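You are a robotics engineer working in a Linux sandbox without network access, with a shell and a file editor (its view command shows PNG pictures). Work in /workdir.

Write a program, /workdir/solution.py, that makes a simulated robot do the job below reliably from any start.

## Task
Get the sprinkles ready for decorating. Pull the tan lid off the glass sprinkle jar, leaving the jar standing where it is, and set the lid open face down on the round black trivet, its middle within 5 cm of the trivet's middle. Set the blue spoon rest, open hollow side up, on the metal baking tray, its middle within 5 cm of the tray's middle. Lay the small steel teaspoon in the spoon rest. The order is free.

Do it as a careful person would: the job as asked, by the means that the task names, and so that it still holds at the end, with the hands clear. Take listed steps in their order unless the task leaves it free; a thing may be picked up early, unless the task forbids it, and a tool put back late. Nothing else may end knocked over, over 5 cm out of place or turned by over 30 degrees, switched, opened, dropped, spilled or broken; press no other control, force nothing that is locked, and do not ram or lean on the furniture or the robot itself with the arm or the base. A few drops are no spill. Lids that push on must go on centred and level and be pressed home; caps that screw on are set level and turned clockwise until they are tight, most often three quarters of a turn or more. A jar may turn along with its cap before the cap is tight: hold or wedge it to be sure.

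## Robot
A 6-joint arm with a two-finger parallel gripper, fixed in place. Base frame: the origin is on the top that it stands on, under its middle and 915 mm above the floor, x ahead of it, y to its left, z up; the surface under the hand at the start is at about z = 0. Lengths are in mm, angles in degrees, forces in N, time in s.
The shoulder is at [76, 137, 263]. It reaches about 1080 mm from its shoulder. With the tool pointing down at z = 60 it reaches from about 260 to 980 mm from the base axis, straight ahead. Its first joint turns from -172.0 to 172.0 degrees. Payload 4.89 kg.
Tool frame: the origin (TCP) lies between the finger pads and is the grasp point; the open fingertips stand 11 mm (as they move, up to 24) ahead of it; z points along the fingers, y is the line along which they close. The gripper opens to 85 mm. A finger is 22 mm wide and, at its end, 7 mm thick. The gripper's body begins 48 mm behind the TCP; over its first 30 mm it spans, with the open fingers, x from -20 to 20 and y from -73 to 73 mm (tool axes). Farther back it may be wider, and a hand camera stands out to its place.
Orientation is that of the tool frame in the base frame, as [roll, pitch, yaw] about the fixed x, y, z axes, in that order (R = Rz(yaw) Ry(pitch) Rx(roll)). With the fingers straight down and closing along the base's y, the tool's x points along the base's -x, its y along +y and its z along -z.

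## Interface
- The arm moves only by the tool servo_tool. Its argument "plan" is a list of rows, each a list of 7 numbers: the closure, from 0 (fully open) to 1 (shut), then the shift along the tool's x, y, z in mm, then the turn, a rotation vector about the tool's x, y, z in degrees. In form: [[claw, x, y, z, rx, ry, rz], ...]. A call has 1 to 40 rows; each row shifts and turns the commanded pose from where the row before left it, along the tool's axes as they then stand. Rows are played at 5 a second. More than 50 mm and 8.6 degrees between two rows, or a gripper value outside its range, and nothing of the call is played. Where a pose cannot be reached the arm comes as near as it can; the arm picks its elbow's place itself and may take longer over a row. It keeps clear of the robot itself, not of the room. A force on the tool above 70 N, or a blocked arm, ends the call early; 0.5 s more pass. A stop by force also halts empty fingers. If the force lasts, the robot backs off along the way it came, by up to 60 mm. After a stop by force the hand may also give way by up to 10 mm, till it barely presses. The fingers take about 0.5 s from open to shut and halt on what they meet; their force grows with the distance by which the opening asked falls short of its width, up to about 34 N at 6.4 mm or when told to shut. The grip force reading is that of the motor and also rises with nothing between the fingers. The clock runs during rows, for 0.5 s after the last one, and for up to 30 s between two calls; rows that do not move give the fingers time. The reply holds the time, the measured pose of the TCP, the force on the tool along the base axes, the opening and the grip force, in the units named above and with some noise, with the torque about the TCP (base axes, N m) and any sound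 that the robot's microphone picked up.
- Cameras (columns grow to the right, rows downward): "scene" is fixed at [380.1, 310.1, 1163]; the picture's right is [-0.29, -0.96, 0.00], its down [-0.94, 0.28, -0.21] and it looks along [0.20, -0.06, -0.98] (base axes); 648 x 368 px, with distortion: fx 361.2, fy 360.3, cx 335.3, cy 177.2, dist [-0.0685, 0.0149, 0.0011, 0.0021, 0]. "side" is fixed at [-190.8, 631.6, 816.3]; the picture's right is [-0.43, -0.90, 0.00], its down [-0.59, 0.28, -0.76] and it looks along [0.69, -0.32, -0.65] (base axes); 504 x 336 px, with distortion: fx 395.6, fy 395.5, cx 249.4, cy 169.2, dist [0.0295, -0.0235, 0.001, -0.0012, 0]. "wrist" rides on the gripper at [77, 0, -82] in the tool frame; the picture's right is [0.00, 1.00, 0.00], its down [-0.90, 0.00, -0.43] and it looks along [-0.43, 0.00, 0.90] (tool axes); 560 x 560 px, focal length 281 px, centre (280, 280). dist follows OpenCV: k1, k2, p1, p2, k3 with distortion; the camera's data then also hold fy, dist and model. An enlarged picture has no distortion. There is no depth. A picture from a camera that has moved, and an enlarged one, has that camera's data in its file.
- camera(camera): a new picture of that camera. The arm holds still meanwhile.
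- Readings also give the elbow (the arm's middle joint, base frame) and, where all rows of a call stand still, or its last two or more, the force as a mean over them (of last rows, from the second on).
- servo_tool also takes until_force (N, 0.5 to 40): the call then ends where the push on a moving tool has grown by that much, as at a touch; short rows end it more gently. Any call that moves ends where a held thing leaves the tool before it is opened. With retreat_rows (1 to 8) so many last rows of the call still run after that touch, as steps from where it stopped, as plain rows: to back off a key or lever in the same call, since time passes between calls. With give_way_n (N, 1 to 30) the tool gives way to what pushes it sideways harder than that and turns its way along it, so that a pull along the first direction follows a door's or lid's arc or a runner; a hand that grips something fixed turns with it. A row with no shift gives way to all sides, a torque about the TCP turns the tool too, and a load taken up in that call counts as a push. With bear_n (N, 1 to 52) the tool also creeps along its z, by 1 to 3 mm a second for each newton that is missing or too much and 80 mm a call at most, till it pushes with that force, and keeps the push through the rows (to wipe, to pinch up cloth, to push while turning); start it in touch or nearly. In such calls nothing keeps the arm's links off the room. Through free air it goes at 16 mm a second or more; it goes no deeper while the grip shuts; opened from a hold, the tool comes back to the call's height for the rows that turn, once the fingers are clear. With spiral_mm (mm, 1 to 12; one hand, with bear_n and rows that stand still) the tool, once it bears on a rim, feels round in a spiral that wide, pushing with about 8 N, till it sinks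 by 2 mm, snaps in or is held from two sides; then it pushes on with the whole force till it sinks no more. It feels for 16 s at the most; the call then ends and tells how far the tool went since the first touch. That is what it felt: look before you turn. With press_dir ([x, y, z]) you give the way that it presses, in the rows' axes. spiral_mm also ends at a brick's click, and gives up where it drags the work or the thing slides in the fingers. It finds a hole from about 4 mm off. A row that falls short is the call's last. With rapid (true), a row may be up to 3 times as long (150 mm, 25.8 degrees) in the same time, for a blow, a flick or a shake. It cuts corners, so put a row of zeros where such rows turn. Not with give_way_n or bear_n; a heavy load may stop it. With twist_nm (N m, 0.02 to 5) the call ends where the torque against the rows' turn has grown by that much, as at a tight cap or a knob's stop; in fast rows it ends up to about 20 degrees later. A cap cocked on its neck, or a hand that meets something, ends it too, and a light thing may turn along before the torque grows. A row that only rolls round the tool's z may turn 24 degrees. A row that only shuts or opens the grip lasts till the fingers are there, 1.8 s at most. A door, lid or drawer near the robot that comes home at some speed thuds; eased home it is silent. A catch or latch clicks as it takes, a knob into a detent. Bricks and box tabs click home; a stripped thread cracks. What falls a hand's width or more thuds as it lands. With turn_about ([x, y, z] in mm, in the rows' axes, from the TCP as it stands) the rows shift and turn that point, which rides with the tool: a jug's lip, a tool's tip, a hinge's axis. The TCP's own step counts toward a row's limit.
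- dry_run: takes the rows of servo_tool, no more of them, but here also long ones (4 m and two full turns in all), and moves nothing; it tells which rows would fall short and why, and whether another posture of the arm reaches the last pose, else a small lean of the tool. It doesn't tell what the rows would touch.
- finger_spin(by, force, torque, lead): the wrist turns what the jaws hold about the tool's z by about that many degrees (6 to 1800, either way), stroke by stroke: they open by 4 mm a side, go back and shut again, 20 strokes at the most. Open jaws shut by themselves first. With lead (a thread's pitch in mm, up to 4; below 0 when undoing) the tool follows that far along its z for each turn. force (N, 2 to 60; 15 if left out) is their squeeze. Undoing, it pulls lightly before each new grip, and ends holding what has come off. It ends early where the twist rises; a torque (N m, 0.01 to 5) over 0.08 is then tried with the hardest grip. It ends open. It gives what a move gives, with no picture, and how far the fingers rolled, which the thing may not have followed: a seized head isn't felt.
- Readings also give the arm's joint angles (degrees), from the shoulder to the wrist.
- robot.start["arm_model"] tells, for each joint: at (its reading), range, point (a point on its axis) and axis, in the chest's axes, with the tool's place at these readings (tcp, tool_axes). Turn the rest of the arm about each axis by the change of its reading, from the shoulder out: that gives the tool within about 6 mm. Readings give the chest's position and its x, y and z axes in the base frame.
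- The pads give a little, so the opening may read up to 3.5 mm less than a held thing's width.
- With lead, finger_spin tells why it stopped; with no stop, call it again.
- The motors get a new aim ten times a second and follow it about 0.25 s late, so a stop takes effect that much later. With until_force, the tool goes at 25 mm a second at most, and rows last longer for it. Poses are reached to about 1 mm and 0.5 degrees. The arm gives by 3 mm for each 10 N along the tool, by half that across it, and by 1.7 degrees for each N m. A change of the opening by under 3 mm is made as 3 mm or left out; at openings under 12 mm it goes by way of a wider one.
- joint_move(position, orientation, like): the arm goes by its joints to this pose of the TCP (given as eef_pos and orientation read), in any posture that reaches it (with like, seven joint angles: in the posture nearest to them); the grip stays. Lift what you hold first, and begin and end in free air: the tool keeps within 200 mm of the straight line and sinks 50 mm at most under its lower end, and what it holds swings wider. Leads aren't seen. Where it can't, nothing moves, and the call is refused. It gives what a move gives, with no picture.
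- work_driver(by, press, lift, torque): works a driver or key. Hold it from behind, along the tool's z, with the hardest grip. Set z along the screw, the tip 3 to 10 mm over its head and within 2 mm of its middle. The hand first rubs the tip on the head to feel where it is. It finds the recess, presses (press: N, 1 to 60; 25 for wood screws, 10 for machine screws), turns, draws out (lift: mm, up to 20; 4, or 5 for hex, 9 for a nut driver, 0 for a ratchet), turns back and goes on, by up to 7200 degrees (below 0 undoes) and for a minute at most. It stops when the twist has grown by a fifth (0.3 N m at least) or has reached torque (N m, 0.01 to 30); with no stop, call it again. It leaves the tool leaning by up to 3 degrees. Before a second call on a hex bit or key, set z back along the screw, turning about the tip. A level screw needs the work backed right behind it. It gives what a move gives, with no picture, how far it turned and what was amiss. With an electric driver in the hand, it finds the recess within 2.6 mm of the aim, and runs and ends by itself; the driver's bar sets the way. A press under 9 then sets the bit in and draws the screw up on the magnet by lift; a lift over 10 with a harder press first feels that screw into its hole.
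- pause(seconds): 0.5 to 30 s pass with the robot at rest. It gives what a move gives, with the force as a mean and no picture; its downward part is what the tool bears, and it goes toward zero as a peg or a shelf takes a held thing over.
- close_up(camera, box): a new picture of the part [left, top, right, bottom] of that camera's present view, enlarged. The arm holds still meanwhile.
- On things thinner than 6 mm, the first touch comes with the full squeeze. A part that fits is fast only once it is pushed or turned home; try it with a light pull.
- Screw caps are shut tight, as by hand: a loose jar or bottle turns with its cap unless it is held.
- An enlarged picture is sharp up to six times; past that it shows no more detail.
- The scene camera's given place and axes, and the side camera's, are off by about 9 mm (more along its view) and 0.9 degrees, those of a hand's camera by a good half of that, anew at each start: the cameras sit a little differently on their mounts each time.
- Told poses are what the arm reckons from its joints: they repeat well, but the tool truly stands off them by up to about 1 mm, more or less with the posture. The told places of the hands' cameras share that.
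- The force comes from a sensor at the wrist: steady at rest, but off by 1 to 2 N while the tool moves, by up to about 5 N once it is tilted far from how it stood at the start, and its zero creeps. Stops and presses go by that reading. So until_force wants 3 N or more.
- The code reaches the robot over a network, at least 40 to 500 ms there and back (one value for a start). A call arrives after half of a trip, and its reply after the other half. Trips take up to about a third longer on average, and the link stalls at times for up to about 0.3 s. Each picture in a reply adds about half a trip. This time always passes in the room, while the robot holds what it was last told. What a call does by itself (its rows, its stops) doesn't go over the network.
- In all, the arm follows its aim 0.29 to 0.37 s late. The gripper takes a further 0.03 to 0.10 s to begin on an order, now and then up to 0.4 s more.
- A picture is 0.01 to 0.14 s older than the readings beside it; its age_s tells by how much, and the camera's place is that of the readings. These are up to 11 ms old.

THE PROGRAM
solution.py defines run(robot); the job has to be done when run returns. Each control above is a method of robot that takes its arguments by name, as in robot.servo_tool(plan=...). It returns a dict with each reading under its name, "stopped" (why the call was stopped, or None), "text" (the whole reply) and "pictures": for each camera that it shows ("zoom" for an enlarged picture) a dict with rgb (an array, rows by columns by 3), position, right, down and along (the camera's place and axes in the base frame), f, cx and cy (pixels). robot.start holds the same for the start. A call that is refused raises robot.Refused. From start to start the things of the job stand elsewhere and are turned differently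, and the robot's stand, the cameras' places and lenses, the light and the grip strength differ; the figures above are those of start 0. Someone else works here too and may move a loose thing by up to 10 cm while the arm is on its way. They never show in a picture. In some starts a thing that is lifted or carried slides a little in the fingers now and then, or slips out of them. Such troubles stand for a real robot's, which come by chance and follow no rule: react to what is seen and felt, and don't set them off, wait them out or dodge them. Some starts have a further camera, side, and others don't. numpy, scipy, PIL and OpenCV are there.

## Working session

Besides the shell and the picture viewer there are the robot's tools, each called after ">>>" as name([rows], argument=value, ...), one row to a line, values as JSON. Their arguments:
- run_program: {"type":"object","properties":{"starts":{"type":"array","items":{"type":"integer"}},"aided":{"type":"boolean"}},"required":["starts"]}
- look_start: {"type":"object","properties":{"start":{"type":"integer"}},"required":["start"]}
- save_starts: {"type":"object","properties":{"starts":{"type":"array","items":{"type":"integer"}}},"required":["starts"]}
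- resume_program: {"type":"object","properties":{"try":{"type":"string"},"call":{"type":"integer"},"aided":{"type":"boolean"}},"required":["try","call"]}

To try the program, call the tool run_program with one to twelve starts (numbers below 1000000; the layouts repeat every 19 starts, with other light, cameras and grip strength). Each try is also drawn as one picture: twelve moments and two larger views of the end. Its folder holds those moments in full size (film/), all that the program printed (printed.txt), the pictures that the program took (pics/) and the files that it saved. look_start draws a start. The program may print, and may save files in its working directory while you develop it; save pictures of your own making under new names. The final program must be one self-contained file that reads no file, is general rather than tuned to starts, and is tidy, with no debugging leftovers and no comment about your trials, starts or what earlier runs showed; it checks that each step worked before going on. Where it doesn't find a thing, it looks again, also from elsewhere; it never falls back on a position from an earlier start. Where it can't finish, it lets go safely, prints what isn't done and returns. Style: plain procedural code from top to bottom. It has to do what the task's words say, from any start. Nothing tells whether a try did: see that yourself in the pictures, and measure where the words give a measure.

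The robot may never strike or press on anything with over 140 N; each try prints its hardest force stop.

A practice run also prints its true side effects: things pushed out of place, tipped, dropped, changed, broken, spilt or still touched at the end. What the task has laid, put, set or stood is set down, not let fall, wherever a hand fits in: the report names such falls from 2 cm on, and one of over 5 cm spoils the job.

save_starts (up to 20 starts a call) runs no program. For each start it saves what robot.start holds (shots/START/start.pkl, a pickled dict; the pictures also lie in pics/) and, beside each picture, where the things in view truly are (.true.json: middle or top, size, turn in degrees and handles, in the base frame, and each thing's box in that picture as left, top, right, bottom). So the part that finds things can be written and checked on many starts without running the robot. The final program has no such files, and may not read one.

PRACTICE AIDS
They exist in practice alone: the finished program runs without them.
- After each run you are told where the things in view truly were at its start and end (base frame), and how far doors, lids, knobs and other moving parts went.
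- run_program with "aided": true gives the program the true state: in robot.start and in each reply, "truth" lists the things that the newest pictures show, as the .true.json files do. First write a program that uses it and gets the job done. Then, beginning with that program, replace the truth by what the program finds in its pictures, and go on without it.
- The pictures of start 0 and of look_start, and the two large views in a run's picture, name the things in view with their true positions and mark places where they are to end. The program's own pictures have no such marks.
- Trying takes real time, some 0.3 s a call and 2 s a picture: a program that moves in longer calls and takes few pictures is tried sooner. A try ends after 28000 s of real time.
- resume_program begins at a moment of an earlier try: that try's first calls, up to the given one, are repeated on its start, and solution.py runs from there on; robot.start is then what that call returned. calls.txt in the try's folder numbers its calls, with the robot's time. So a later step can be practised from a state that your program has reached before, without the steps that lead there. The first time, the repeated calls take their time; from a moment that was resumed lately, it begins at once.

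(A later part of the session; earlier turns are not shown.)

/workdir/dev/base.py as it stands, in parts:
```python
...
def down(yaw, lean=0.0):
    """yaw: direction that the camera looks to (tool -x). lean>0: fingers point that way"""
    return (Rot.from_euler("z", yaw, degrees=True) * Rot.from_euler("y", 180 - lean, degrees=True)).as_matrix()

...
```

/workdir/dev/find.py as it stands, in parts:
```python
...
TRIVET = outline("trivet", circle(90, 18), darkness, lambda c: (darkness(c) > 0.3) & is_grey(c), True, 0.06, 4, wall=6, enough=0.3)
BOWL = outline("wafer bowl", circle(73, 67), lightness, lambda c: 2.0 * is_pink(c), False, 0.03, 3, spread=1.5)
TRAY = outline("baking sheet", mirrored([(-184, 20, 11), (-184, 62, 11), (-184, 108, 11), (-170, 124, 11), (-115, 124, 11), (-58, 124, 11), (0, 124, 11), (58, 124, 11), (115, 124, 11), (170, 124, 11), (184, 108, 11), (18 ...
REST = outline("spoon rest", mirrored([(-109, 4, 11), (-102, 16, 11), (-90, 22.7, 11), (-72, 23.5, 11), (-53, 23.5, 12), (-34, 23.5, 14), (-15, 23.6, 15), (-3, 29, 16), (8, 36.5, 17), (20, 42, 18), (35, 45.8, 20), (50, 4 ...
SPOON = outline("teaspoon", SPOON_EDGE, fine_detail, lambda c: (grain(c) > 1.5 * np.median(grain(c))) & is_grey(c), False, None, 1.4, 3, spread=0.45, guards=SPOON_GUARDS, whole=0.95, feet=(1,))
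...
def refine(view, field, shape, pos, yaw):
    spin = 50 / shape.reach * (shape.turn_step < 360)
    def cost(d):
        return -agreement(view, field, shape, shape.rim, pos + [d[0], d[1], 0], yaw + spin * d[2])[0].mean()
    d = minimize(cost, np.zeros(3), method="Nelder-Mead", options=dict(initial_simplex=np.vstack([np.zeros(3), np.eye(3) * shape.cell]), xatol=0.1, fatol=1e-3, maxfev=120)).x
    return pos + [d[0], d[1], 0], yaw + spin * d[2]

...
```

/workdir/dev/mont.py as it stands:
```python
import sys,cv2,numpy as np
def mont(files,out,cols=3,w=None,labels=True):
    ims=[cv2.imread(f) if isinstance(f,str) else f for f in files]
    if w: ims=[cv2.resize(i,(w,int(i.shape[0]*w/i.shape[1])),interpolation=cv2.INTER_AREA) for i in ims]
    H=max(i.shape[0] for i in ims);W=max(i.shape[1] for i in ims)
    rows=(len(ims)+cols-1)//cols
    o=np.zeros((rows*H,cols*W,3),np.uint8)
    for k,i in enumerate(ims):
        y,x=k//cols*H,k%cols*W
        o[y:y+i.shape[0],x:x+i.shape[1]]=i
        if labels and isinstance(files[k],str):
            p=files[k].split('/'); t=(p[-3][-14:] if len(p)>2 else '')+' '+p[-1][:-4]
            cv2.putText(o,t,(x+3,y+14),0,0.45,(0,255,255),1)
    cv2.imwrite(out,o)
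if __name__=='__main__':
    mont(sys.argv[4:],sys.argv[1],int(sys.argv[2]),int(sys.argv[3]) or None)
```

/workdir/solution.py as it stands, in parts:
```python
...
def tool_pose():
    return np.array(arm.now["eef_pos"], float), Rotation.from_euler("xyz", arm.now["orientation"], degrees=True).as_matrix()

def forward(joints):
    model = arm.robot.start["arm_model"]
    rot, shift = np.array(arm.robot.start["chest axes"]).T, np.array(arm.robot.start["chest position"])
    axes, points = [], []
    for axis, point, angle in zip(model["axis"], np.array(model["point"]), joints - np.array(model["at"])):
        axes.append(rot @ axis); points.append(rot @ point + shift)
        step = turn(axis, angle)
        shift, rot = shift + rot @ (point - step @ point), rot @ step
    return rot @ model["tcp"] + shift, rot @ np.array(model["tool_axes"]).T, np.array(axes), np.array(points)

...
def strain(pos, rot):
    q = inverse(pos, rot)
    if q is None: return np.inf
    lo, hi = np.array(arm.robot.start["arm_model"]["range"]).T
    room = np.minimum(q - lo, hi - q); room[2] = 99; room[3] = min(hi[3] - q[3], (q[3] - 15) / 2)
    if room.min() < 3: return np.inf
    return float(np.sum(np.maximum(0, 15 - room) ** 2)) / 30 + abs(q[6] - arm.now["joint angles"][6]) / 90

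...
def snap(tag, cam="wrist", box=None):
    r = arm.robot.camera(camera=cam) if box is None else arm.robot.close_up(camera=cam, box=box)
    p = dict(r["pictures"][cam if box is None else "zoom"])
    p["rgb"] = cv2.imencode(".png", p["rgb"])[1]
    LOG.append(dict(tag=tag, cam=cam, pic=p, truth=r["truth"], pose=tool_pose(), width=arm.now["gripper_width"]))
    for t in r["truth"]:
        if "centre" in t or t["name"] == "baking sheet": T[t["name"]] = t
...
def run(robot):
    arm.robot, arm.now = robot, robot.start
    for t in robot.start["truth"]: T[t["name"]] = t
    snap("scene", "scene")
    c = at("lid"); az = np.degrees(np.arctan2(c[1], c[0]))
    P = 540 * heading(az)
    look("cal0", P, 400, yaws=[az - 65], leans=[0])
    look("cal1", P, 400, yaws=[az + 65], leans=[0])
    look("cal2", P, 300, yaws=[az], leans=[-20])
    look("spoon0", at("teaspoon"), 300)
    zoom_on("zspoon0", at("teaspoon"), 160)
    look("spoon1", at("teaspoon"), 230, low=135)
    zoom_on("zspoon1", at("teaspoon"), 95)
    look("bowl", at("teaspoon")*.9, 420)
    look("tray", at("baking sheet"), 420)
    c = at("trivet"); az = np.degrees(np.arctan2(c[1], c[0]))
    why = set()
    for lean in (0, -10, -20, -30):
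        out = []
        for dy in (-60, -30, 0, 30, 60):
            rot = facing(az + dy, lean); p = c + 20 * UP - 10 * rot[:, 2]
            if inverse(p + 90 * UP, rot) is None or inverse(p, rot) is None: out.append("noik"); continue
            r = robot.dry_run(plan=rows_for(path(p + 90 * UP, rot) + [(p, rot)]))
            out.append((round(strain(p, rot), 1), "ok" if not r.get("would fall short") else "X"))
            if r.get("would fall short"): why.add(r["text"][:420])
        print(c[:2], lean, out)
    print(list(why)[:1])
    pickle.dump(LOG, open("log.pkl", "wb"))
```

View /tmp/m.png

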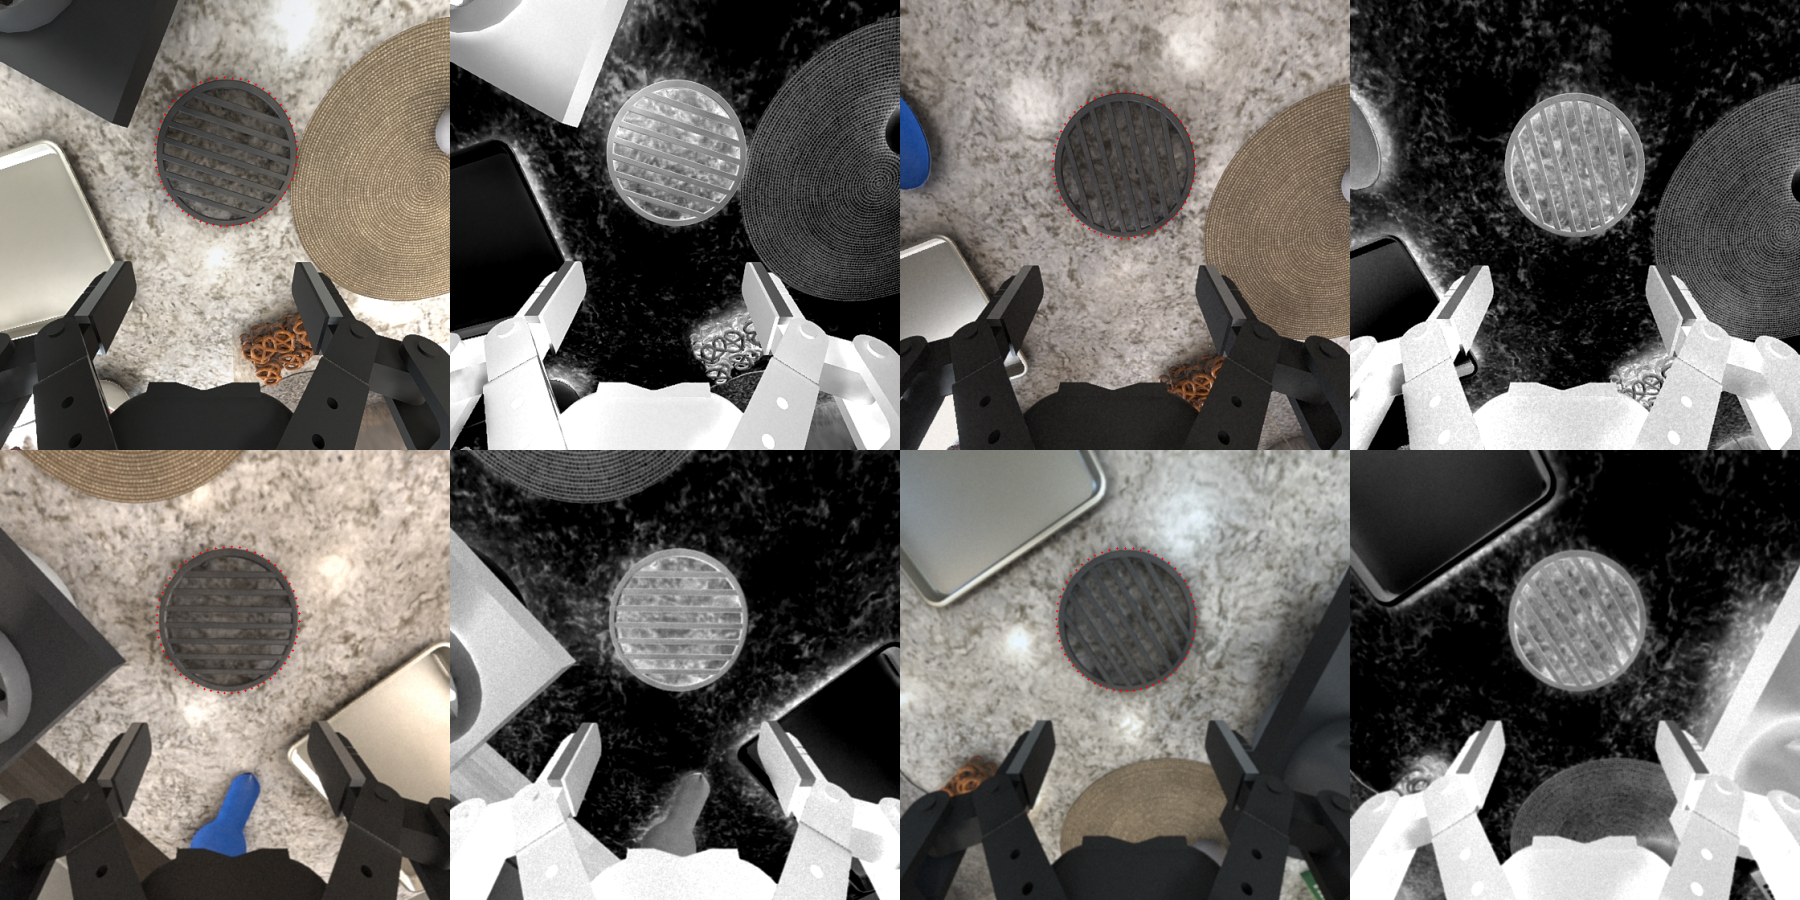

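```bash
cd /workdir; python3 dev/mont.py /tmp/m.png 5 380 runs/008_start0/pics/0{11,20,22,27,37,41,44}_wrist.png runs/008_start0/pics/045_zoom.png runs/009_start13/pics/03{7,8}_wrist.png
```

```text
(no output)
```

View /tmp/m.png

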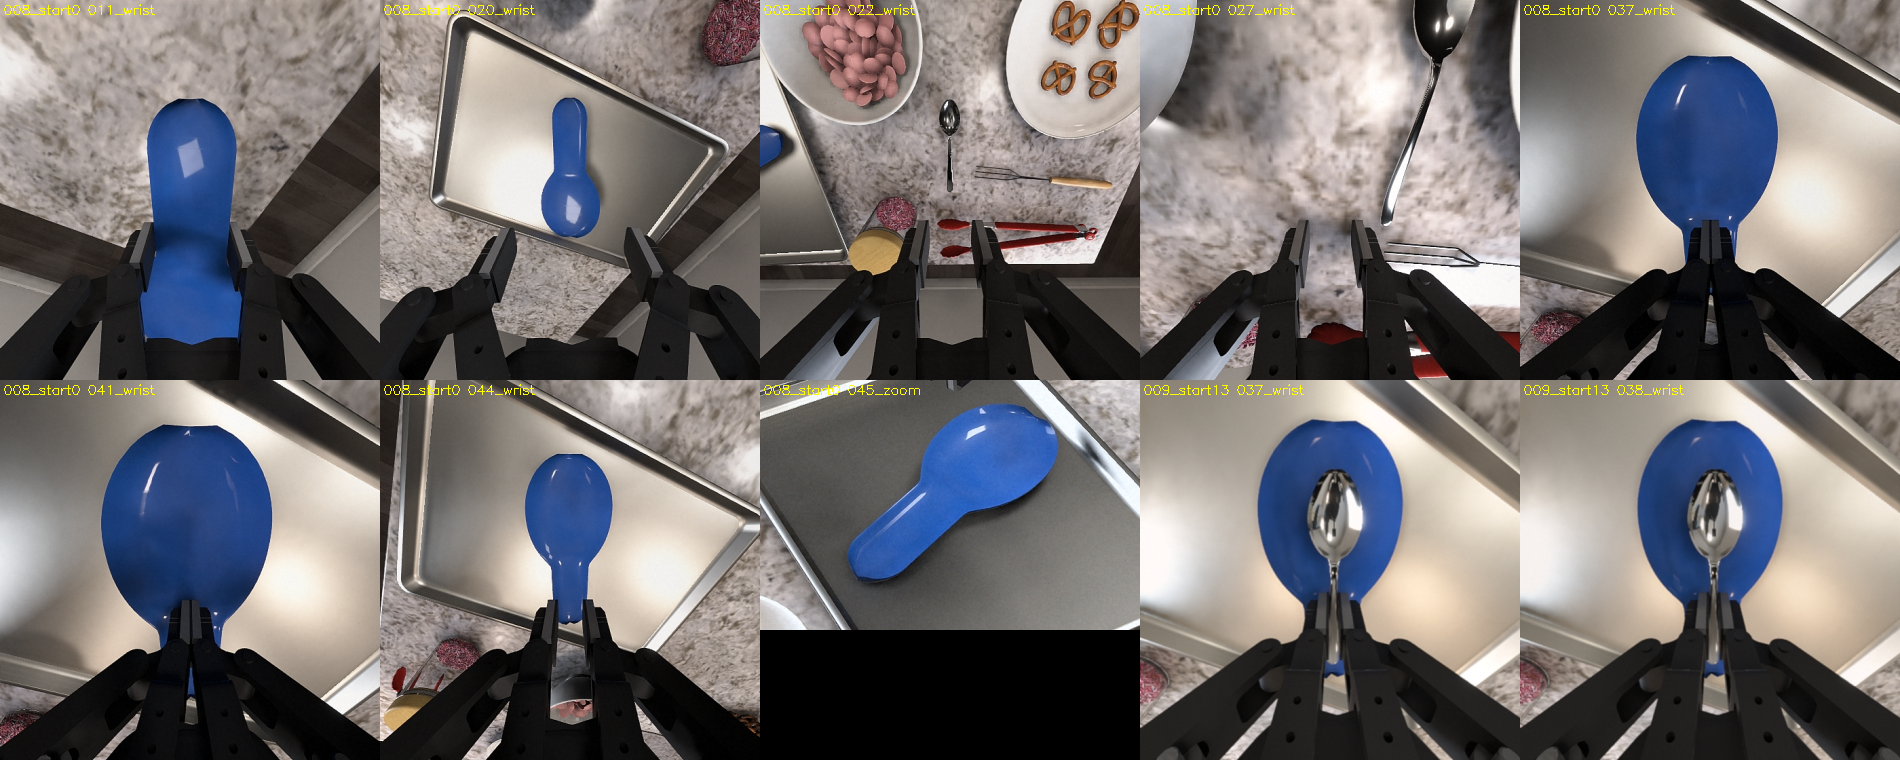

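```bash
cd /workdir/dev; cat > main.py <<'E'
"""Get the sprinkles ready: lid onto the trivet, spoon rest onto the tray, teaspoon into the rest.

Things are found by matching their outlines in the pictures, roughly with the scene camera and then
closely with the hand's camera. Each step is checked by a new look and repeated if it did not hold.
Lengths are in mm, angles in degrees. A thing's place is that of the middle of its foot.
"""
from types import SimpleNamespace

import cv2
import numpy as np
from scipy.optimize import least_squares, minimize
from scipy.spatial.transform import Rotation

UP = np.array([0.0, 0.0, 1.0])
WAIST = np.array([60.0, 0.0, 0.0])  # a point on the first joint's axis
CAMERA = np.array([77.0, 0.0, -82.0])  # the hand's camera in the tool frame
FULL_OPENING = 85.0
TRAVEL_HEIGHT = 180.0
HOVER = 125.0
ON_JAR, ON_TRIVET, ON_TRAY = 85.0, 19.0, 4.0  # heights at which things are borne

arm = SimpleNamespace()  # the robot, its newest readings, its grip and its camera's correction
known = {}  # where each thing was last seen or left, by name


class Stuck(Exception):
    """A step cannot go on."""


# ---------------------------------------------------------------- geometry

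def heading(angle):
    return np.array([np.cos(np.radians(angle)), np.sin(np.radians(angle)), 0.0])


def bearing(vector):
    return np.degrees(np.arctan2(vector[1], vector[0]))


def wrap(angle):
    return (angle + 180) % 360 - 180


def apart(a, b):
    return np.linalg.norm((a - b)[..., :2], axis=-1)


def turn(axis, angle):
    return cv2.Rodrigues(np.asarray(axis, float) * np.radians(angle))[0]


def turn_between(a, b):
    return Rotation.from_matrix(a.T @ b).as_rotvec(degrees=True)


def facing(yaw, lean):
    """Tool axes with the camera looking toward yaw; a negative lean tips the fingers the other way."""
    return turn(UP, yaw) @ turn([0, 1, 0], 180 - lean)


def place(pos, yaw=0.0, score=0.0):
    return SimpleNamespace(pos=np.array(pos, float), yaw=yaw, score=score)


# ---------------------------------------------------------------- how the things look

def colours(rgb):
    return cv2.split(rgb.astype(np.float32) + 25)


def lightness(rgb):
    return np.log(sum(colours(rgb)) / 3)


def fine_detail(rgb):
    light = lightness(rgb)
    return light - cv2.GaussianBlur(light, (0, 0), 1.5)


def grain(rgb):
    light = lightness(rgb)
    return cv2.blur(np.abs(cv2.GaussianBlur(light, (0, 0), 0.7) - cv2.GaussianBlur(light, (0, 0), 1.6)), (5, 5))


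def darkness(rgb):
    light = lightness(rgb)
    return np.maximum(0, np.float32(np.percentile(light, 80)) - light)


def blueness(rgb):
    r, g, b = colours(rgb)
    return np.clip(1 - np.maximum(r, 0.87 * g) / b, 0.08, 0.45)


def tanness(rgb):
    r, g, b = colours(rgb)
    return np.clip((np.minimum(r, g) - b) / r, 0.04, 0.3)


def is_pink(rgb):
    r, g, b = colours(rgb)
    return (r > 1.2 * g) & (b > 0.85 * g)


def is_grey(rgb):
    r, g, b = colours(cv2.blur(rgb, (3, 3)))
    return (np.abs(r / g - np.median(r / g)) < 0.15) & (np.abs(b / g - np.median(b / g)) < 0.22)


def is_glinting(rgb):
    busy = grain(rgb)
    return (busy > 1.5 * np.median(busy)) & is_grey(rgb)


def circle(radius, z):
    return np.array([radius * heading(angle) + z * UP for angle in range(0, 360, 5)])


def mirrored(side):
    side = np.array(side, float)
    return np.vstack([side * [1, -1, 1], side[::-1]])


def strokes(points, along):
    along = along / np.linalg.norm(along, axis=1, keepdims=True)
    return SimpleNamespace(points=points, along=along, inward=np.cross(UP, along))


def model(name, corners, guards=(), **traits):
    """A thing's outline, and how to match it.

    channel: the image in which its edge shows.   surface: which pixels look like its inside.
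    order: 1 if it is higher than its surroundings in that image, 2 if it may be either.
    faint: the weakest slope that counts as an edge (0: judged from the picture).
    guards: lines beside it along which no edge should run.   wall: how far its side shows below its top.
    spread: the outline's tolerance.   cell, turn_step: the steps of the rough search.
    feet: heights at which it may stand.   whole: the share of its outline that has to be in view.
    enough: the score from which a match is believed.   distance: from how far to look at it.
    small: whether it takes an enlarged picture to be sure of it.
    """
    loop = np.vstack([corners, corners[:1]])
    steps = np.linspace(0, len(corners), 240, endpoint=False)
    points = np.stack([np.interp(steps, range(len(loop)), c) for c in loop.T], 1)
    usual = dict(order=1, wall=0, spread=1.0, turn_step=360, feet=(0,), whole=0.65, enough=0.5, distance=300, small=False)
    return SimpleNamespace(
        name=name,
        rim=strokes(points, np.roll(points, -1, 0) - np.roll(points, 1, 0)),
        guards=[strokes(np.linspace(a, b, 24), np.tile(np.subtract(b, a), (24, 1))) for a, b in guards],
        inside=np.vstack([points * [0.9, k, 1] for k in (0.15, 0.45, 0.75)]),
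        reach=np.linalg.norm(points[:, :2], axis=1).max(),
        **usual | traits)


def grip(opening, widths, tips, ahead, offsets, release):
    """How a thing is taken: the opening before and after, its width in the fingers, the fingertips' height
    over its foot, how far they then stand ahead of the TCP, and places along it to take it by."""
    return SimpleNamespace(opening=opening, widths=widths, tips=tips, ahead=ahead, offsets=offsets, release=release)


TRAY_EDGE = mirrored([(-184, 20, 11), (-184, 62, 11), (-184, 108, 11), (-170, 124, 11), (-115, 124, 11),
                      (-58, 124, 11), (0, 124, 11), (58, 124, 11), (115, 124, 11), (170, 124, 11),
                      (184, 108, 11), (184, 62, 11), (184, 20, 11)])
REST_EDGE = mirrored([(-109, 4, 11), (-102, 16, 11), (-90, 22.7, 11), (-72, 23.5, 11), (-53, 23.5, 12),
                      (-34, 23.5, 14), (-15, 23.6, 15), (-3, 29, 16), (8, 36.5, 17), (20, 42, 18), (35, 45.8, 20),
                      (50, 47, 21), (65, 46, 22), (80, 42, 22), (95, 32, 22), (104, 21, 22), (109, 8, 22)])
SPOON_EDGE = mirrored([(-69.5, 1, 7), (-66, 4, 7), (-45, 3.8, 7), (-24, 3.1, 8), (-3, 2.5, 9), (18, 1.8, 9),
                       (23, 3, 9), (27, 8, 9), (34, 12.3, 9), (42, 14.2, 9), (50, 14, 9), (58, 12, 9),
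                       (65, 8.3, 9), (69.5, 3, 9)])
SPOON_GUARDS = [((-112, 0, 8), (-78, 0, 8)), ((78, 0, 8), (112, 0, 8)),
                ((-65, 12, 8), (12, 10, 8)), ((-65, -12, 8), (12, -10, 8))]
SPOON_GRIP = grip(opening=30, widths=(2, 14), tips=1.5, ahead=24, offsets=(-12, -24, -36), release=17)

LID = model("lid", circle(35, 25), channel=tanness, surface=lambda rgb: tanness(rgb) > 0.13,
            faint=0.015, cell=2.5, spread=0.6, wall=14, feet=(ON_JAR, ON_TRIVET, 2), distance=260,
            grip=grip(opening=85, widths=(64, 74), tips=11, ahead=16.5, offsets=(0,), release=85))
TRIVET = model("trivet", circle(89, 18), channel=darkness, surface=lambda rgb: (darkness(rgb) > 0.3) & is_grey(rgb),
               faint=0.04, cell=4, spread=1.5, wall=6, enough=0.45)
TRAY = model("tray", TRAY_EDGE, channel=lightness, surface=lambda rgb: (grain(rgb) < 0.012) & is_grey(rgb),
             order=2, faint=0.025, cell=4, spread=5, turn_step=3, enough=0.55, distance=420)
REST = model("spoon rest", REST_EDGE, channel=blueness, surface=lambda rgb: blueness(rgb) > 0.3,
             faint=0.018, cell=4, turn_step=6, feet=(2,), enough=0.55,
             grip=grip(opening=68, widths=(42, 56), tips=4, ahead=20.5, offsets=(-25, -40), release=66))
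SPOON = model("teaspoon", SPOON_EDGE, SPOON_GUARDS, channel=fine_detail, surface=is_glinting,
              order=2, faint=0, cell=1.4, spread=0.45, turn_step=3, feet=(1,), whole=0.95, enough=0.47, small=True,
              grip=SPOON_GRIP)
LAID_SPOON = model("teaspoon", SPOON_EDGE, channel=lambda rgb: -blueness(rgb), surface=lambda rgb: blueness(rgb) < 0.3,
                   faint=0.015, cell=1.4, spread=1.2, turn_step=3, feet=(10,), whole=0.95, enough=0.35, small=True,
                   grip=SPOON_GRIP)
BOWL = model("wafer bowl", circle(73, 67), channel=lightness, surface=lambda rgb: 2.0 * is_pink(rgb),
             order=2, faint=0.02, cell=3, spread=1.5, whole=0.5, enough=0.35)


# ---------------------------------------------------------------- pictures

def mounted(told, fix):
    """A camera's place and axes, corrected by a shift and a turn in its own frame."""
    position, axes = told
    return position + axes @ fix[:3], axes @ turn(fix[3:], 1)


def as_view(picture, on_hand):
    told = np.array(picture["position"], float), np.array([picture["right"], picture["down"], picture["along"]]).T
    position, axes = mounted(told, arm.camera_fix) if on_hand else told
    view = SimpleNamespace(
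        rgb=picture["rgb"], told=told, position=position, axes=axes,
        focal=np.array([picture["f"], picture.get("fy", picture["f"])]),
        centre=np.array([picture["cx"], picture["cy"]]) - 0.5,
        dist=picture.get("dist", np.zeros(5)), clear=np.zeros(picture["rgb"].shape[:2], np.uint8))
    view.clear[3:-3, 3:-3] = 1
    if on_hand:
        hide_hand(view)
    return view


def hide_hand(view):
    """Mask the fingers and what they hold."""
    rows, columns = np.indices(view.clear.shape)
    x, y = (columns - view.centre[0]) / view.focal[0], (rows - view.centre[1]) / view.focal[1]
    view.clear[(y > 0.7) | (y > 0.15) & (np.abs(x) > arm.now["gripper_width"] / 300)] = 0
    if arm.held is not None:
        pos, rot = tool_pose()
        rim = np.rint(project(view, arm.held @ rot.T + pos)[0]).astype(np.int32)
        cv2.fillPoly(view.clear, [rim], 0)
        cv2.polylines(view.clear, [rim], True, 0, int(0.1 * view.focal[0]))


def project(view, points):
    """The pixels of points in the base frame, and which of them are in view."""
    local = (points - view.position) @ view.axes
    x, y = np.clip(np.moveaxis(local[..., :2], -1, 0) / np.maximum(local[..., 2], 1e-3), -1.6, 1.6)
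    k1, k2, p1, p2, k3 = view.dist
    r2 = x * x + y * y
    gain = 1 + r2 * (k1 + r2 * (k2 + r2 * k3))
    bent = [x * gain + 2 * p1 * x * y + p2 * (r2 + 2 * x * x), y * gain + p1 * (r2 + 2 * y * y) + 2 * p2 * x * y]
    pixels = np.stack(bent, -1) * view.focal + view.centre
    index = np.clip(pixels, 0, np.array(view.clear.shape[::-1]) - 1).astype(int)
    return pixels, (view.clear[index[..., 1], index[..., 0]] > 0) & (r2 < 2.5)


def plan_view(view, image, middle, half, cell):
    """The image as seen from straight above on the level of middle; which cells are in view; their places."""
    ticks = np.arange(-half, half + cell / 2, cell)
    grid = np.stack([*np.meshgrid(ticks, ticks), np.zeros((len(ticks),) * 2)], -1) + middle
    pixels, seen = project(view, grid)
    flat = cv2.remap(image, pixels.astype(np.float32), None, cv2.INTER_LINEAR, borderMode=cv2.BORDER_REPLICATE)
    return flat, seen, grid


def scene_view():
    return as_view(arm.robot.camera(camera="scene")["pictures"]["scene"], False)


def hand_view():
    return as_view(arm.robot.camera(camera="wrist")["pictures"]["wrist"], True)


def enlarged(view, pos, half):
    """A new picture of the part of the hand camera's view that lies around pos."""
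    size = view.rgb.shape[0]
    half = np.clip(half * view.focal[0] / ((pos - view.position) @ view.axes[:, 2]), size / 12, size / 2)
    middle = np.clip(project(view, pos)[0], half, size - half)
    box = [int(edge) for edge in (*middle - half, *middle + half)]
    return as_view(arm.robot.close_up(camera="wrist", box=box)["pictures"]["zoom"], True)


def fit_camera_mount(views, middle):
    """The correction that makes the counter's grain agree between the views, or None if it does not."""
    marks = []
    for view in views:
        flat, seen, grid = plan_view(view, cv2.cvtColor(view.rgb, cv2.COLOR_RGB2GRAY), middle, 420, 1.2)
        mask = cv2.erode(seen.astype(np.uint8), np.ones((13, 13)))
        keys, codes = cv2.SIFT_create(2500, contrastThreshold=0.02).detectAndCompute(flat, mask)
        if len(keys) < 50:
            return None
        spots = np.array([[*key.pt, 0] for key in keys]) * 1.2 + grid[0, 0]
        marks.append(SimpleNamespace(spots=spots, codes=codes, told=view.told, rays=(spots - view.position) @ view.axes))
    pairs = []
    for i, a in enumerate(marks):
        for b in marks[:i]:
            near = (apart(a.spots[:, None], b.spots) < 45).astype(np.uint8)
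            matches = cv2.BFMatcher().knnMatch(a.codes, b.codes, 2, mask=near)
            good = [m[0] for m in matches if len(m) == 2 and m[0].distance < 0.65 * m[1].distance]
            pairs.append([(a.told, a.rays[[m.queryIdx for m in good]]), (b.told, b.rays[[m.trainIdx for m in good]])])

    def on_counter(told, rays, fix):
        position, axes = mounted(told, fix)
        rays = rays @ axes.T
        return position[:2] - rays[:, :2] * position[2] / rays[:, 2:]

    def gaps(fix):
        misses = [(on_counter(*a, fix) - on_counter(*b, fix)).ravel() for a, b in pairs]
        return np.concatenate(misses + [fix * [0.2, 0.2, 0.2, 2, 2, 2]])

    fix = np.zeros(6)
    for scale in (6, 2, 0.7):
        fix = least_squares(gaps, fix, loss="cauchy", f_scale=scale, x_scale=[5, 5, 5, 0.5, 0.5, 0.5]).x
    return fix if np.sum(np.abs(gaps(fix)) < 1) > 200 else None


# ---------------------------------------------------------------- matching outlines

def edge_field(image, shape, mm_per_pixel):
    """For each pixel, the direction of the edge there as a complex number, of size 1 where it is distinct."""
    smooth = cv2.GaussianBlur(image, (0, 0), 0.7)
    slope = (cv2.Scharr(smooth, -1, 1, 0) + 1j * cv2.Scharr(smooth, -1, 0, 1)) / 32
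    size = np.abs(slope) + 1e-6
    field = (slope / size) ** shape.order * size ** 2
    field = np.dstack([field.real, field.imag, size ** 2]).astype(np.float32)
    field = cv2.GaussianBlur(field, (0, 0), shape.spread / mm_per_pixel + 0.3)
    faint = shape.faint or max(1.5 * np.median(size), 0.002)
    return field[..., :2] / (field[..., 2:] + np.float32(faint) ** 2)


def sample(image, pixels):
    return cv2.remap(image, pixels[None].astype(np.float32), None, cv2.INTER_LINEAR)[0]


def agreement(view, field, shape, line, pos, yaw):
    """How well the picture's edges follow each point of a line of the shape, and which points are in view."""
    rot = turn(UP, yaw)
    points = line.points @ rot.T + pos
    points[:, 2] -= shape.wall * (np.sum((line.inward @ rot.T) * (points - view.position), 1) > 0)
    (pixels, ahead), (seen, _) = project(view, np.array([points, points + line.along @ rot.T]))
    way = (ahead - pixels) @ [1, 1j]
    normal = (-1j * way / (np.abs(way) + 1e-9)) ** shape.order
    return (sample(field, pixels) @ [1, -1j] * normal).real * seen, seen


def likeness(view, field, surface, shape, pos, yaw, whole):
    """A score from 0 to 1: edges all round the outline, none along its guards, and the right surface within."""
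    marks, seen = agreement(view, field, shape, shape.rim, pos, yaw)
    parts = np.sort([m[s].mean() for m, s in zip(np.split(marks, 12), np.split(seen, 12)) if s.sum() > 9] or [0])
    edges = (parts[:(len(parts) + 1) // 2].mean() + parts.mean()) / 2 * np.clip(2 * seen.mean() / whole - 1, 0, 1)
    clutter = sum(max(0, agreement(view, field, shape, guard, pos, yaw)[0].mean() - 0.2) for guard in shape.guards)
    pixels, seen = project(view, shape.inside @ turn(UP, yaw).T + pos)
    filled = (sample(surface, pixels) * seen).sum() / (seen.sum() + 1)
    return float(edges * max(0, 1 - clutter) * min(1, filled / 0.6))


def refine(view, field, shape, pos, yaw):
    spin = 50 / shape.reach * (shape.turn_step < 360)

    def moved(change):
        return pos + [change[0], change[1], 0], yaw + spin * change[2]

    def cost(change):
        return -agreement(view, field, shape, shape.rim, *moved(change))[0].mean()

    simplex = np.vstack([np.zeros(3), np.eye(3) * shape.cell])
    options = dict(initial_simplex=simplex, xatol=0.1, fatol=1e-3, maxfev=120)
    return moved(minimize(cost, np.zeros(3), method="Nelder-Mead", options=options).x)


def stencil(shape, yaw, size):
    rot, pattern = turn(UP, yaw), np.zeros((2 * size + 1, 2 * size + 1, 2), np.float32)
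    for line, weight in [(shape.rim, 1)] + [(guard, -1.3) for guard in shape.guards]:
        x, y = np.rint((line.points @ rot.T)[:, :2] / shape.cell).astype(int).T + size
        normal = (line.inward @ rot.T @ [1, 1j, 0]) ** shape.order
        np.add.at(pattern, (y, x), weight * np.stack([normal.real, normal.imag], 1))
    return pattern


def rough_places(view, field, shape, middle, half):
    """The likeliest places and turns of the shape within half of middle."""
    top = shape.rim.points[:, 2].mean() * UP
    blur = max(0.3, 0.4 * shape.cell * view.focal[0] / np.linalg.norm(middle - view.position))
    flat, seen, grid = plan_view(view, cv2.GaussianBlur(field, (0, 0), blur), middle + top, half + shape.reach, shape.cell)
    left, upper, width, height = cv2.boundingRect(seen.astype(np.uint8))
    if min(width, height) < 2:
        return
    flat, seen, grid = (array[upper:upper + height, left:left + width] for array in (flat, seen, grid))
    along_y, along_x = np.gradient(project(view, grid)[0] @ [1, 1j])
    normal = (flat @ [1, 1j]) ** (1 / shape.order)
    normal = (normal * along_x.conj()).real + 1j * (normal * along_y.conj()).real
    edges = (normal / (np.abs(normal) + 1e-9)) ** shape.order * np.linalg.norm(flat, axis=2) * seen
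    size = int(max(np.linalg.norm(line.points, axis=1).max() for line in [shape.rim, *shape.guards]) / shape.cell) + 2
    edges = cv2.copyMakeBorder(np.dstack([edges.real, edges.imag]).astype(np.float32), *[size] * 4, cv2.BORDER_CONSTANT)
    best, best_yaw = np.zeros(seen.shape, np.float32), np.zeros(seen.shape)
    for yaw in range(0, 360, shape.turn_step):
        match = cv2.matchTemplate(edges, stencil(shape, yaw, size), cv2.TM_CCORR)
        best_yaw[match > best] = yaw
        best = np.maximum(best, match)
    best[apart(grid, middle) > half] = 0
    for _ in range(12):
        peak = np.unravel_index(np.argmax(best), best.shape)
        if best[peak] < 25:
            return
        yield grid[peak] - top, best_yaw[peak]
        best[apart(grid, grid[peak]) < 0.2 * shape.reach] = 0


def search(view, shape, middle, half, least, whole=None):
    """The distinct matches of the shape within half of middle that score at least so much, best first."""
    surface = shape.surface(view.rgb).astype(np.float32)
    field = edge_field(shape.channel(view.rgb), shape, np.linalg.norm(middle - view.position) / view.focal[0])
    matches = []
    for foot in shape.feet:
        for rough in rough_places(view, field, shape, np.array([*middle[:2], foot]), half):
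            pos, yaw = refine(view, field, shape, *rough)
            matches.append(place(pos, yaw, likeness(view, field, surface, shape, pos, yaw, whole or shape.whole)))
    distinct = []
    for match in sorted(matches, key=lambda m: -m.score):
        if match.score >= least and all(apart(match.pos, other.pos) > 30 for other in distinct):
            distinct.append(match)
    return distinct


# ---------------------------------------------------------------- the arm

def tool_pose():
    rot = Rotation.from_euler("xyz", arm.now["orientation"], degrees=True).as_matrix()
    return np.array(arm.now["eef_pos"], float), rot


def forward(joints):
    """The tool's place and axes at these joint angles, and each joint's axis and a point on it."""
    start = arm.robot.start
    links = start["arm_model"]
    rot, shift = np.array(start["chest axes"]).T, np.array(start["chest position"])
    axes, points = [], []
    for axis, point, angle in zip(links["axis"], np.array(links["point"]), joints - np.array(links["at"])):
        axes.append(rot @ axis)
        points.append(rot @ point + shift)
        step = turn(axis, angle)
        shift, rot = shift + rot @ (point - step @ point), rot @ step
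    return rot @ links["tcp"] + shift, rot @ np.array(links["tool_axes"]).T, np.array(axes), np.array(points)


def inverse(pos, rot):
    """Joint angles, elbow up, that come as near to the pose as they can, and whether they reach it."""
    waist = bearing(pos - WAIST) - 15
    joints = np.array([waist, 15, 0, 100, 115, 90, wrap(waist - bearing(-rot[:, 0]))])
    for _ in range(20):
        at, tool_axes, axes, points = forward(joints)
        miss = np.r_[pos - at, 300 * np.radians(tool_axes @ turn_between(tool_axes, rot))]
        if np.linalg.norm(miss) < 1:
            break
        jacobian = np.hstack([np.cross(axes, at - points), 300 * axes]).T
        step = np.degrees(np.linalg.solve(jacobian.T @ jacobian + 25 * np.eye(7), jacobian.T @ miss))
        joints += step * min(1, 25 / np.abs(step).max())
    joints[6] = wrap(joints[6])
    return joints, np.linalg.norm(miss) < 1


def strain(pos, rot):
    """A cost that grows as the arm nears its limits at this pose, and a little with the wrist's turn to it."""
    joints, reached = inverse(pos, rot)
    low, high = np.array(arm.robot.start["arm_model"]["range"]).T
    room = np.append(np.minimum(joints - low, high - joints)[high > low], (joints[3] - 15) / 2)
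    if not reached or room.min() < 3:
        return np.inf
    return np.sum(np.maximum(0, 15 - room) ** 2) / 30 + abs(joints[6] - arm.now["joint angles"][6]) / 200


def rows_through(poses, start, step, turn_step):
    pos, rot = start
    rows = []
    for to_pos, to_rot in poses:
        spin = turn_between(rot, to_rot)
        count = int(np.ceil(max(1, np.linalg.norm(to_pos - pos) / step, np.linalg.norm(spin) / turn_step)))
        for i in range(count):
            shift = (to_pos - pos) @ rot @ turn(spin, i / count)
            rows.append(np.r_[arm.claw, shift / count, spin / count].tolist())
        pos, rot = to_pos, to_rot
    return rows


def follow(poses, step=45.0, turn_step=8.0, start=None, **options):
    """Move through the poses in straight lines. False if the move was stopped on the way."""
    rows = rows_through(poses, start or tool_pose(), step, turn_step)
    for first in range(0, len(rows), 40):
        arm.now = arm.robot.servo_tool(plan=rows[first:first + 40], **options)
        if arm.now["stopped"]:
            return False
    return True


def route(start, goal, height, bulge, coarse=False):
    """Poses that rise to height, swing round the base and sink to the goal, turning the way the wrist can."""
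    (from_pos, from_rot), (to_pos, to_rot) = start, goal
    change = inverse(*goal)[0] - inverse(*start)[0]
    spin = change[0] - change[6]
    spin += wrap(bearing(to_rot[:, 1]) - bearing(from_rot[:, 1]) - spin)
    tilt = turn_between(turn(UP, spin) @ from_rot, to_rot)
    if apart(from_pos, to_pos) < 25 and abs(spin) < 20:
        return [goal]
    first, last = (np.array([apart(pos, WAIST), bearing(pos - WAIST), pos[2]]) for pos in (from_pos, to_pos))
    length = np.hypot(last[0] - first[0], np.radians(last[1] - first[1]) * max(first[0], last[0])) + 2 * bulge
    count = 10 if coarse else int(max(length / 42, np.hypot(spin, np.linalg.norm(tilt)) / 7.5)) + 1
    poses = []
    for share in np.linspace(0, 1, count + 1):
        radius, angle, z = first + share * (last - first)
        radius += np.clip(550 - radius, -bulge, bulge) * np.sin(np.pi * share)
        rot = turn(UP, spin * share) @ from_rot @ turn(tilt, share)
        poses.append((WAIST + radius * heading(angle) + max(z, height) * UP, rot))
    return poses + [goal]


def can_follow(poses):
    return not arm.robot.dry_run(plan=rows_through(poses, tool_pose(), 4000, 180)).get("would fall short")


def travel(goal, height=TRAVEL_HEIGHT, then=()):
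    """Go to a pose, if there is a way to it and on through the poses in then."""
    for bulge in (0, 200):
        if can_follow(route(tool_pose(), goal, height, bulge, coarse=True) + list(then)):
            if not follow(route(tool_pose(), goal, height, bulge), step=49):
                raise Stuck(f"a move was stopped: {arm.now['stopped']}")
            return True
    return False


def set_opening(width):
    arm.claw = 1 - width / FULL_OPENING
    arm.now = arm.robot.servo_tool(plan=[[arm.claw, 0, 0, 0, 0, 0, 0]])


def load():
    """The upward force on the tool at rest."""
    arm.now = arm.robot.pause(seconds=0.5)
    return arm.now["mean force"][2]


def rise(height, step=20.0):
    pos, rot = tool_pose()
    return follow([(pos + height * UP, rot)], step=step)


def feel_toward(pos, rot, force=4):
    """Move to a pose, slowly at the end, and stop at a touch. Gives the distance that is left."""
    for _ in range(2):
        way = pos - tool_pose()[0]
        length = np.linalg.norm(way)
        if length < 20 or follow([(pos - way * 18 / length, rot)], step=10, until_force=force):
            follow([(pos, rot)], step=2, until_force=force)
        if not arm.now["stopped"] or np.linalg.norm(pos - tool_pose()[0]) < 20:
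            break
    return np.linalg.norm(pos - tool_pose()[0])


# ---------------------------------------------------------------- looking

def look_from(target, distance, yaws=range(0, 360, 30), leans=(0, -12, -24, 12, 25)):
    """Bring the hand's camera to an easy pose from which it sees the target above the fingers."""
    choices = []
    for lean in leans:
        for yaw in yaws:
            rot = facing(yaw, lean)
            pos = target - rot @ (CAMERA + distance * np.array([-0.21, 0, 0.98]))
            if pos[2] > TRAVEL_HEIGHT - 20:
                choices.append((strain(pos, rot) + abs(lean + 6) / 15, pos, rot))
    choices.sort(key=lambda choice: choice[0])
    return any(travel((pos, rot)) for cost, pos, rot in choices[:10] if np.isfinite(cost))


def inspect(shape, pos, half, whole=None):
    """Look for a thing near pos from where the hand is, and note it if it is there."""
    view = hand_view()
    for match in search(view, shape, pos, half, 0.25 if shape.small else shape.enough, whole)[:4]:
        sure = search(enlarged(view, match.pos, 100), shape, match.pos, 25, shape.enough) if shape.small else [match]
        if sure:
            known[shape.name] = sure[0]
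            if shape is LID and match.pos[2] == ON_JAR:
                known["jar"] = match
            if shape is SPOON:
                for bowl in search(view, BOWL, match.pos, 250, BOWL.enough)[:1]:
                    known[BOWL.name] = bowl
            return sure[0]
    return None


def guesses(shape):
    """Places to look at, the likeliest first, each with the directions to look from."""
    everywhere = range(0, 360, 30)
    last = known.get(shape.name)
    if last:
        yield last.pos, everywhere
        yaw = bearing(-tool_pose()[1][:, 0])
        yield last.pos, yaw + np.arange(90, 271, 30)
    anchor = (last or known.get("jar") or place([600, 0, 0])).pos
    spots = [radius * heading(angle) for radius, step in ((330, 36), (580, 21), (830, 15)) for angle in range(-108, 109, step)]
    tried = []
    for count, spot in enumerate([anchor * [1, 1, 0]] + sorted(spots, key=lambda spot: apart(spot, anchor))):
        if not shape.small and count % 2 == 0:
            for match in search(scene_view(), shape, 4 * WAIST, 850, 0.3)[:3]:
                if all(apart(match.pos, pos) > 60 for pos in tried):
                    tried.append(match.pos)
                    yield match.pos, everywhere
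        yield spot, everywhere


def locate(shape):
    for pos, yaws in guesses(shape):
        if look_from(pos, shape.distance, yaws):
            thing = inspect(shape, pos, 260)
            if thing:
                return thing
    raise Stuck(f"the {shape.name} was not found")


def survey():
    """Note roughly where things are, and learn how the hand's camera sits on its mount."""
    view = as_view(arm.robot.start["pictures"]["scene"], False)
    for shape in (LID, TRIVET, TRAY, REST, BOWL):
        for match in search(view, shape, 4 * WAIST, 850, 0.4)[:1]:
            known[shape.name] = match
    middle = np.mean([thing.pos for thing in known.values()] or [WAIST], axis=0)
    for angle in bearing(middle) + np.array([0, 30, -30]):
        spot = 540 * heading(angle)
        views = [hand_view() for distance, aside, lean in ((400, -65, 0), (400, 65, 0), (300, 0, -20))
                 if look_from(spot, distance, [angle + aside], [lean])]
        fix = fit_camera_mount(views, spot) if len(views) == 3 else None
        if fix is not None:
            arm.camera_fix = fix
            return


# ---------------------------------------------------------------- taking and setting down

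def hand_pose(shape, hold, thing):
    """The tool's pose when it holds the thing by (place along it, turn to it, lean)."""
    offset, flip, lean = hold
    rot = facing(thing.yaw + flip, lean)
    pads = shape.grip.tips + 11 * abs(rot[2, 0]) + 6 * abs(rot[2, 2])
    return thing.pos + offset * heading(thing.yaw) + pads * UP - (shape.grip.ahead - 6) * rot[:, 2], rot


def tall_things():
    return [(known[name].pos, radius, top) for name, radius, top in (("jar", 35, 96), (BOWL.name, 75, 68)) if name in known]


def crowding(shape, pos, rot):
    """A cost that grows as the hand at this pose nears the jar or the bowl."""
    gap = shape.grip.opening
    sections = [(20, 11, gap / 2 + 7), (-14, 14, gap / 2 + 14), (-28, 20, gap / 2 + 28), (-48, 20, gap / 4 + 52),
                (-64, 20, gap / 8 + 63), (-80, 38, gap / 8 + 60), (-110, 45, 45)]
    body = [(x * i, y * j, z) for z, x, y in sections for i in (-1, 0, 1) for j in np.linspace(-1, 1, 7)]
    camera = [CAMERA + (x, y, z) for x in (-25, 0, 25) for y in (-25, 0, 25) for z in (-20, 10)]
    points = np.array(body + camera) @ rot.T + pos
    room = [np.hypot(np.maximum(0, apart(points, middle) - radius), np.maximum(0, points[:, 2] - top)).min()
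            for middle, radius, top in tall_things() if shape is not LID or top < ON_JAR]
    return max(0, 22 - min(room, default=22)) ** 2 / 25


def ranked(shape, hold, places):
    """The places at which the thing can be held so, the easiest first; a place's score counts against it."""
    poses = [hand_pose(shape, hold, thing) for thing in places]
    costs = [strain(*pose) + crowding(shape, *pose) + thing.score for pose, thing in zip(poses, places)]
    return [(costs[i], places[i]) for i in np.argsort(costs) if np.isfinite(costs[i])]


def approach(shape, thing, goals, failed):
    """Choose a hold that suits both the thing and one of its goals, and hover over it. Gives the hold and the turn."""
    is_round = shape.turn_step == 360
    starts = [place(thing.pos, yaw) for yaw in (range(0, 360, 15) if is_round else [thing.yaw])]
    choices = []
    for rank, offset in enumerate(shape.grip.offsets):
        for flip in (180,) if is_round else (180, 0):
            for lean in (0, -10, -20, -30):
                hold = offset, flip, lean
                dislike = rank + (flip == 0) - lean / 8 + 3 * failed.count(hold)
                for goal_cost, _ in ranked(shape, hold, goals)[:1]:
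                    choices += [(dislike + goal_cost + cost, hold, start) for cost, start in ranked(shape, hold, starts)[:3]]
    for _, hold, start in sorted(choices, key=lambda choice: choice[0])[:12]:
        pos, rot = hand_pose(shape, hold, start)
        if travel((pos - HOVER * rot[:, 2], rot), then=[(pos, rot), (pos + 40 * UP, rot)]):
            return hold, start.yaw
    raise Stuck(f"the {shape.name} is out of reach")


def take(shape, thing, goals, failed):
    """Close the fingers on a thing, following it if it is moved meanwhile. Gives the hold, or None."""
    set_opening(shape.grip.opening)
    doubted = None
    for _ in range(4):
        hold, yaw = approach(shape, thing, goals, failed)
        hover, before = tool_pose(), thing
        thing = inspect(shape, thing.pos, 130)
        if not thing:
            break
        if shape.turn_step < 360:
            yaw, turned = thing.yaw, abs(wrap(thing.yaw - before.yaw))
        if apart(thing.pos, before.pos) > 15 or shape.turn_step < 360 and turned > 8:
            continue
        pos, rot = hand_pose(shape, hold, place(thing.pos, yaw))
        follow([(pos - (HOVER - 20) * rot[:, 2], rot)])
        if feel_toward(pos, rot) > 6:
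            follow([hover], step=20)
            break
        if arm.now["stopped"]:
            rise(1.5)
        unmoved = doubted and apart(thing.pos, doubted.pos) < 5
        if unmoved or search(hand_view(), shape, thing.pos, 7, 0.3, whole=0.4):
            arm.unladen = load()
            set_opening(0)
            if is_holding(shape):
                arm.held = (shape.rim.points @ turn(UP, yaw).T + thing.pos - pos) @ rot
                return hold
            set_opening(shape.grip.opening)
            follow([hover], step=20)
            break
        doubted = thing
        follow([hover], step=20)
    failed.append(hold)
    return None


def is_holding(shape):
    return shape.grip.widths[0] < arm.now["gripper_width"] < shape.grip.widths[1]


def release(width):
    """Open the fingers and draw them back."""
    arm.held = None
    set_opening(width)
    pos, rot = tool_pose()
    follow([(pos + 30 * UP, rot)], step=10)
    follow([(pos + 30 * UP - 80 * rot[:, 2], rot)])


def pull_off(lid):
    """Ease the held lid out of the jar: bear on the jar so that it stays, rock the lid loose, then draw it up."""
    pos, rot = aim = tool_pose()
    for angle, press in ((4.5, 3), (6, 3.5), (7.5, 4.5), (9, 6), (10.5, 8)):
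        for side in (1, -1):
            pivot = lid.pos + 10 * UP + 35 * side * rot[:, 1]
            tilt = turn(np.cross(UP, side * rot[:, 1]), angle)
            rocked = pivot + tilt @ (pos - pivot) - press * UP, tilt @ rot
            if not follow([(pos - press * UP, rot), rocked], step=4, turn_step=1.5, start=aim):
                raise Stuck(f"rocking the lid was stopped: {arm.now['stopped']}")
            aim = rocked
            if "pop" in str(arm.now.get("heard")) or angle >= 9 and side < 0:
                raised = pos + 8 * UP, rot
                follow([raised], step=4, turn_step=2, start=aim)
                aim = raised
                if not is_holding(LID):
                    return
                if arm.unladen - load() < 1.5:
                    return
    follow([(pos, rot)], step=2, start=aim)
    release(FULL_OPENING)
    raise Stuck("the lid does not come off")


def carrying_height(shape, hold, thing, goal):
    """The tool's height at which the held thing clears what stands near its way."""
    way = np.linspace(thing.pos, goal.pos, 30)
    tops = [top for middle, radius, top in tall_things() if apart(way, middle).min() < radius + shape.reach + 50]
    return hand_pose(shape, hold, place((max(tops + [25]) + 22) * UP))[0][2]


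def set_down(shape, hold, thing, support, goals_on):
    """Carry the held thing over its support, look again whether that is still in place, and set it down."""
    for _ in range(3):
        target = known[support.name]
        for _, goal in ranked(shape, hold, goals_on(target))[:8]:
            pos, rot = hand_pose(shape, hold, goal)
            height = carrying_height(shape, hold, thing, goal)
            follow([(tool_pose()[0] * [1, 1, 0] + max(height, tool_pose()[0][2]) * UP, tool_pose()[1])], step=12)
            if not is_holding(shape):
                raise Stuck(f"the {shape.name} slipped from the fingers")
            if travel((pos * [1, 1, 0] + max(height, pos[2] + 50) * UP, rot), height, then=[(pos, rot)]):
                break
        else:
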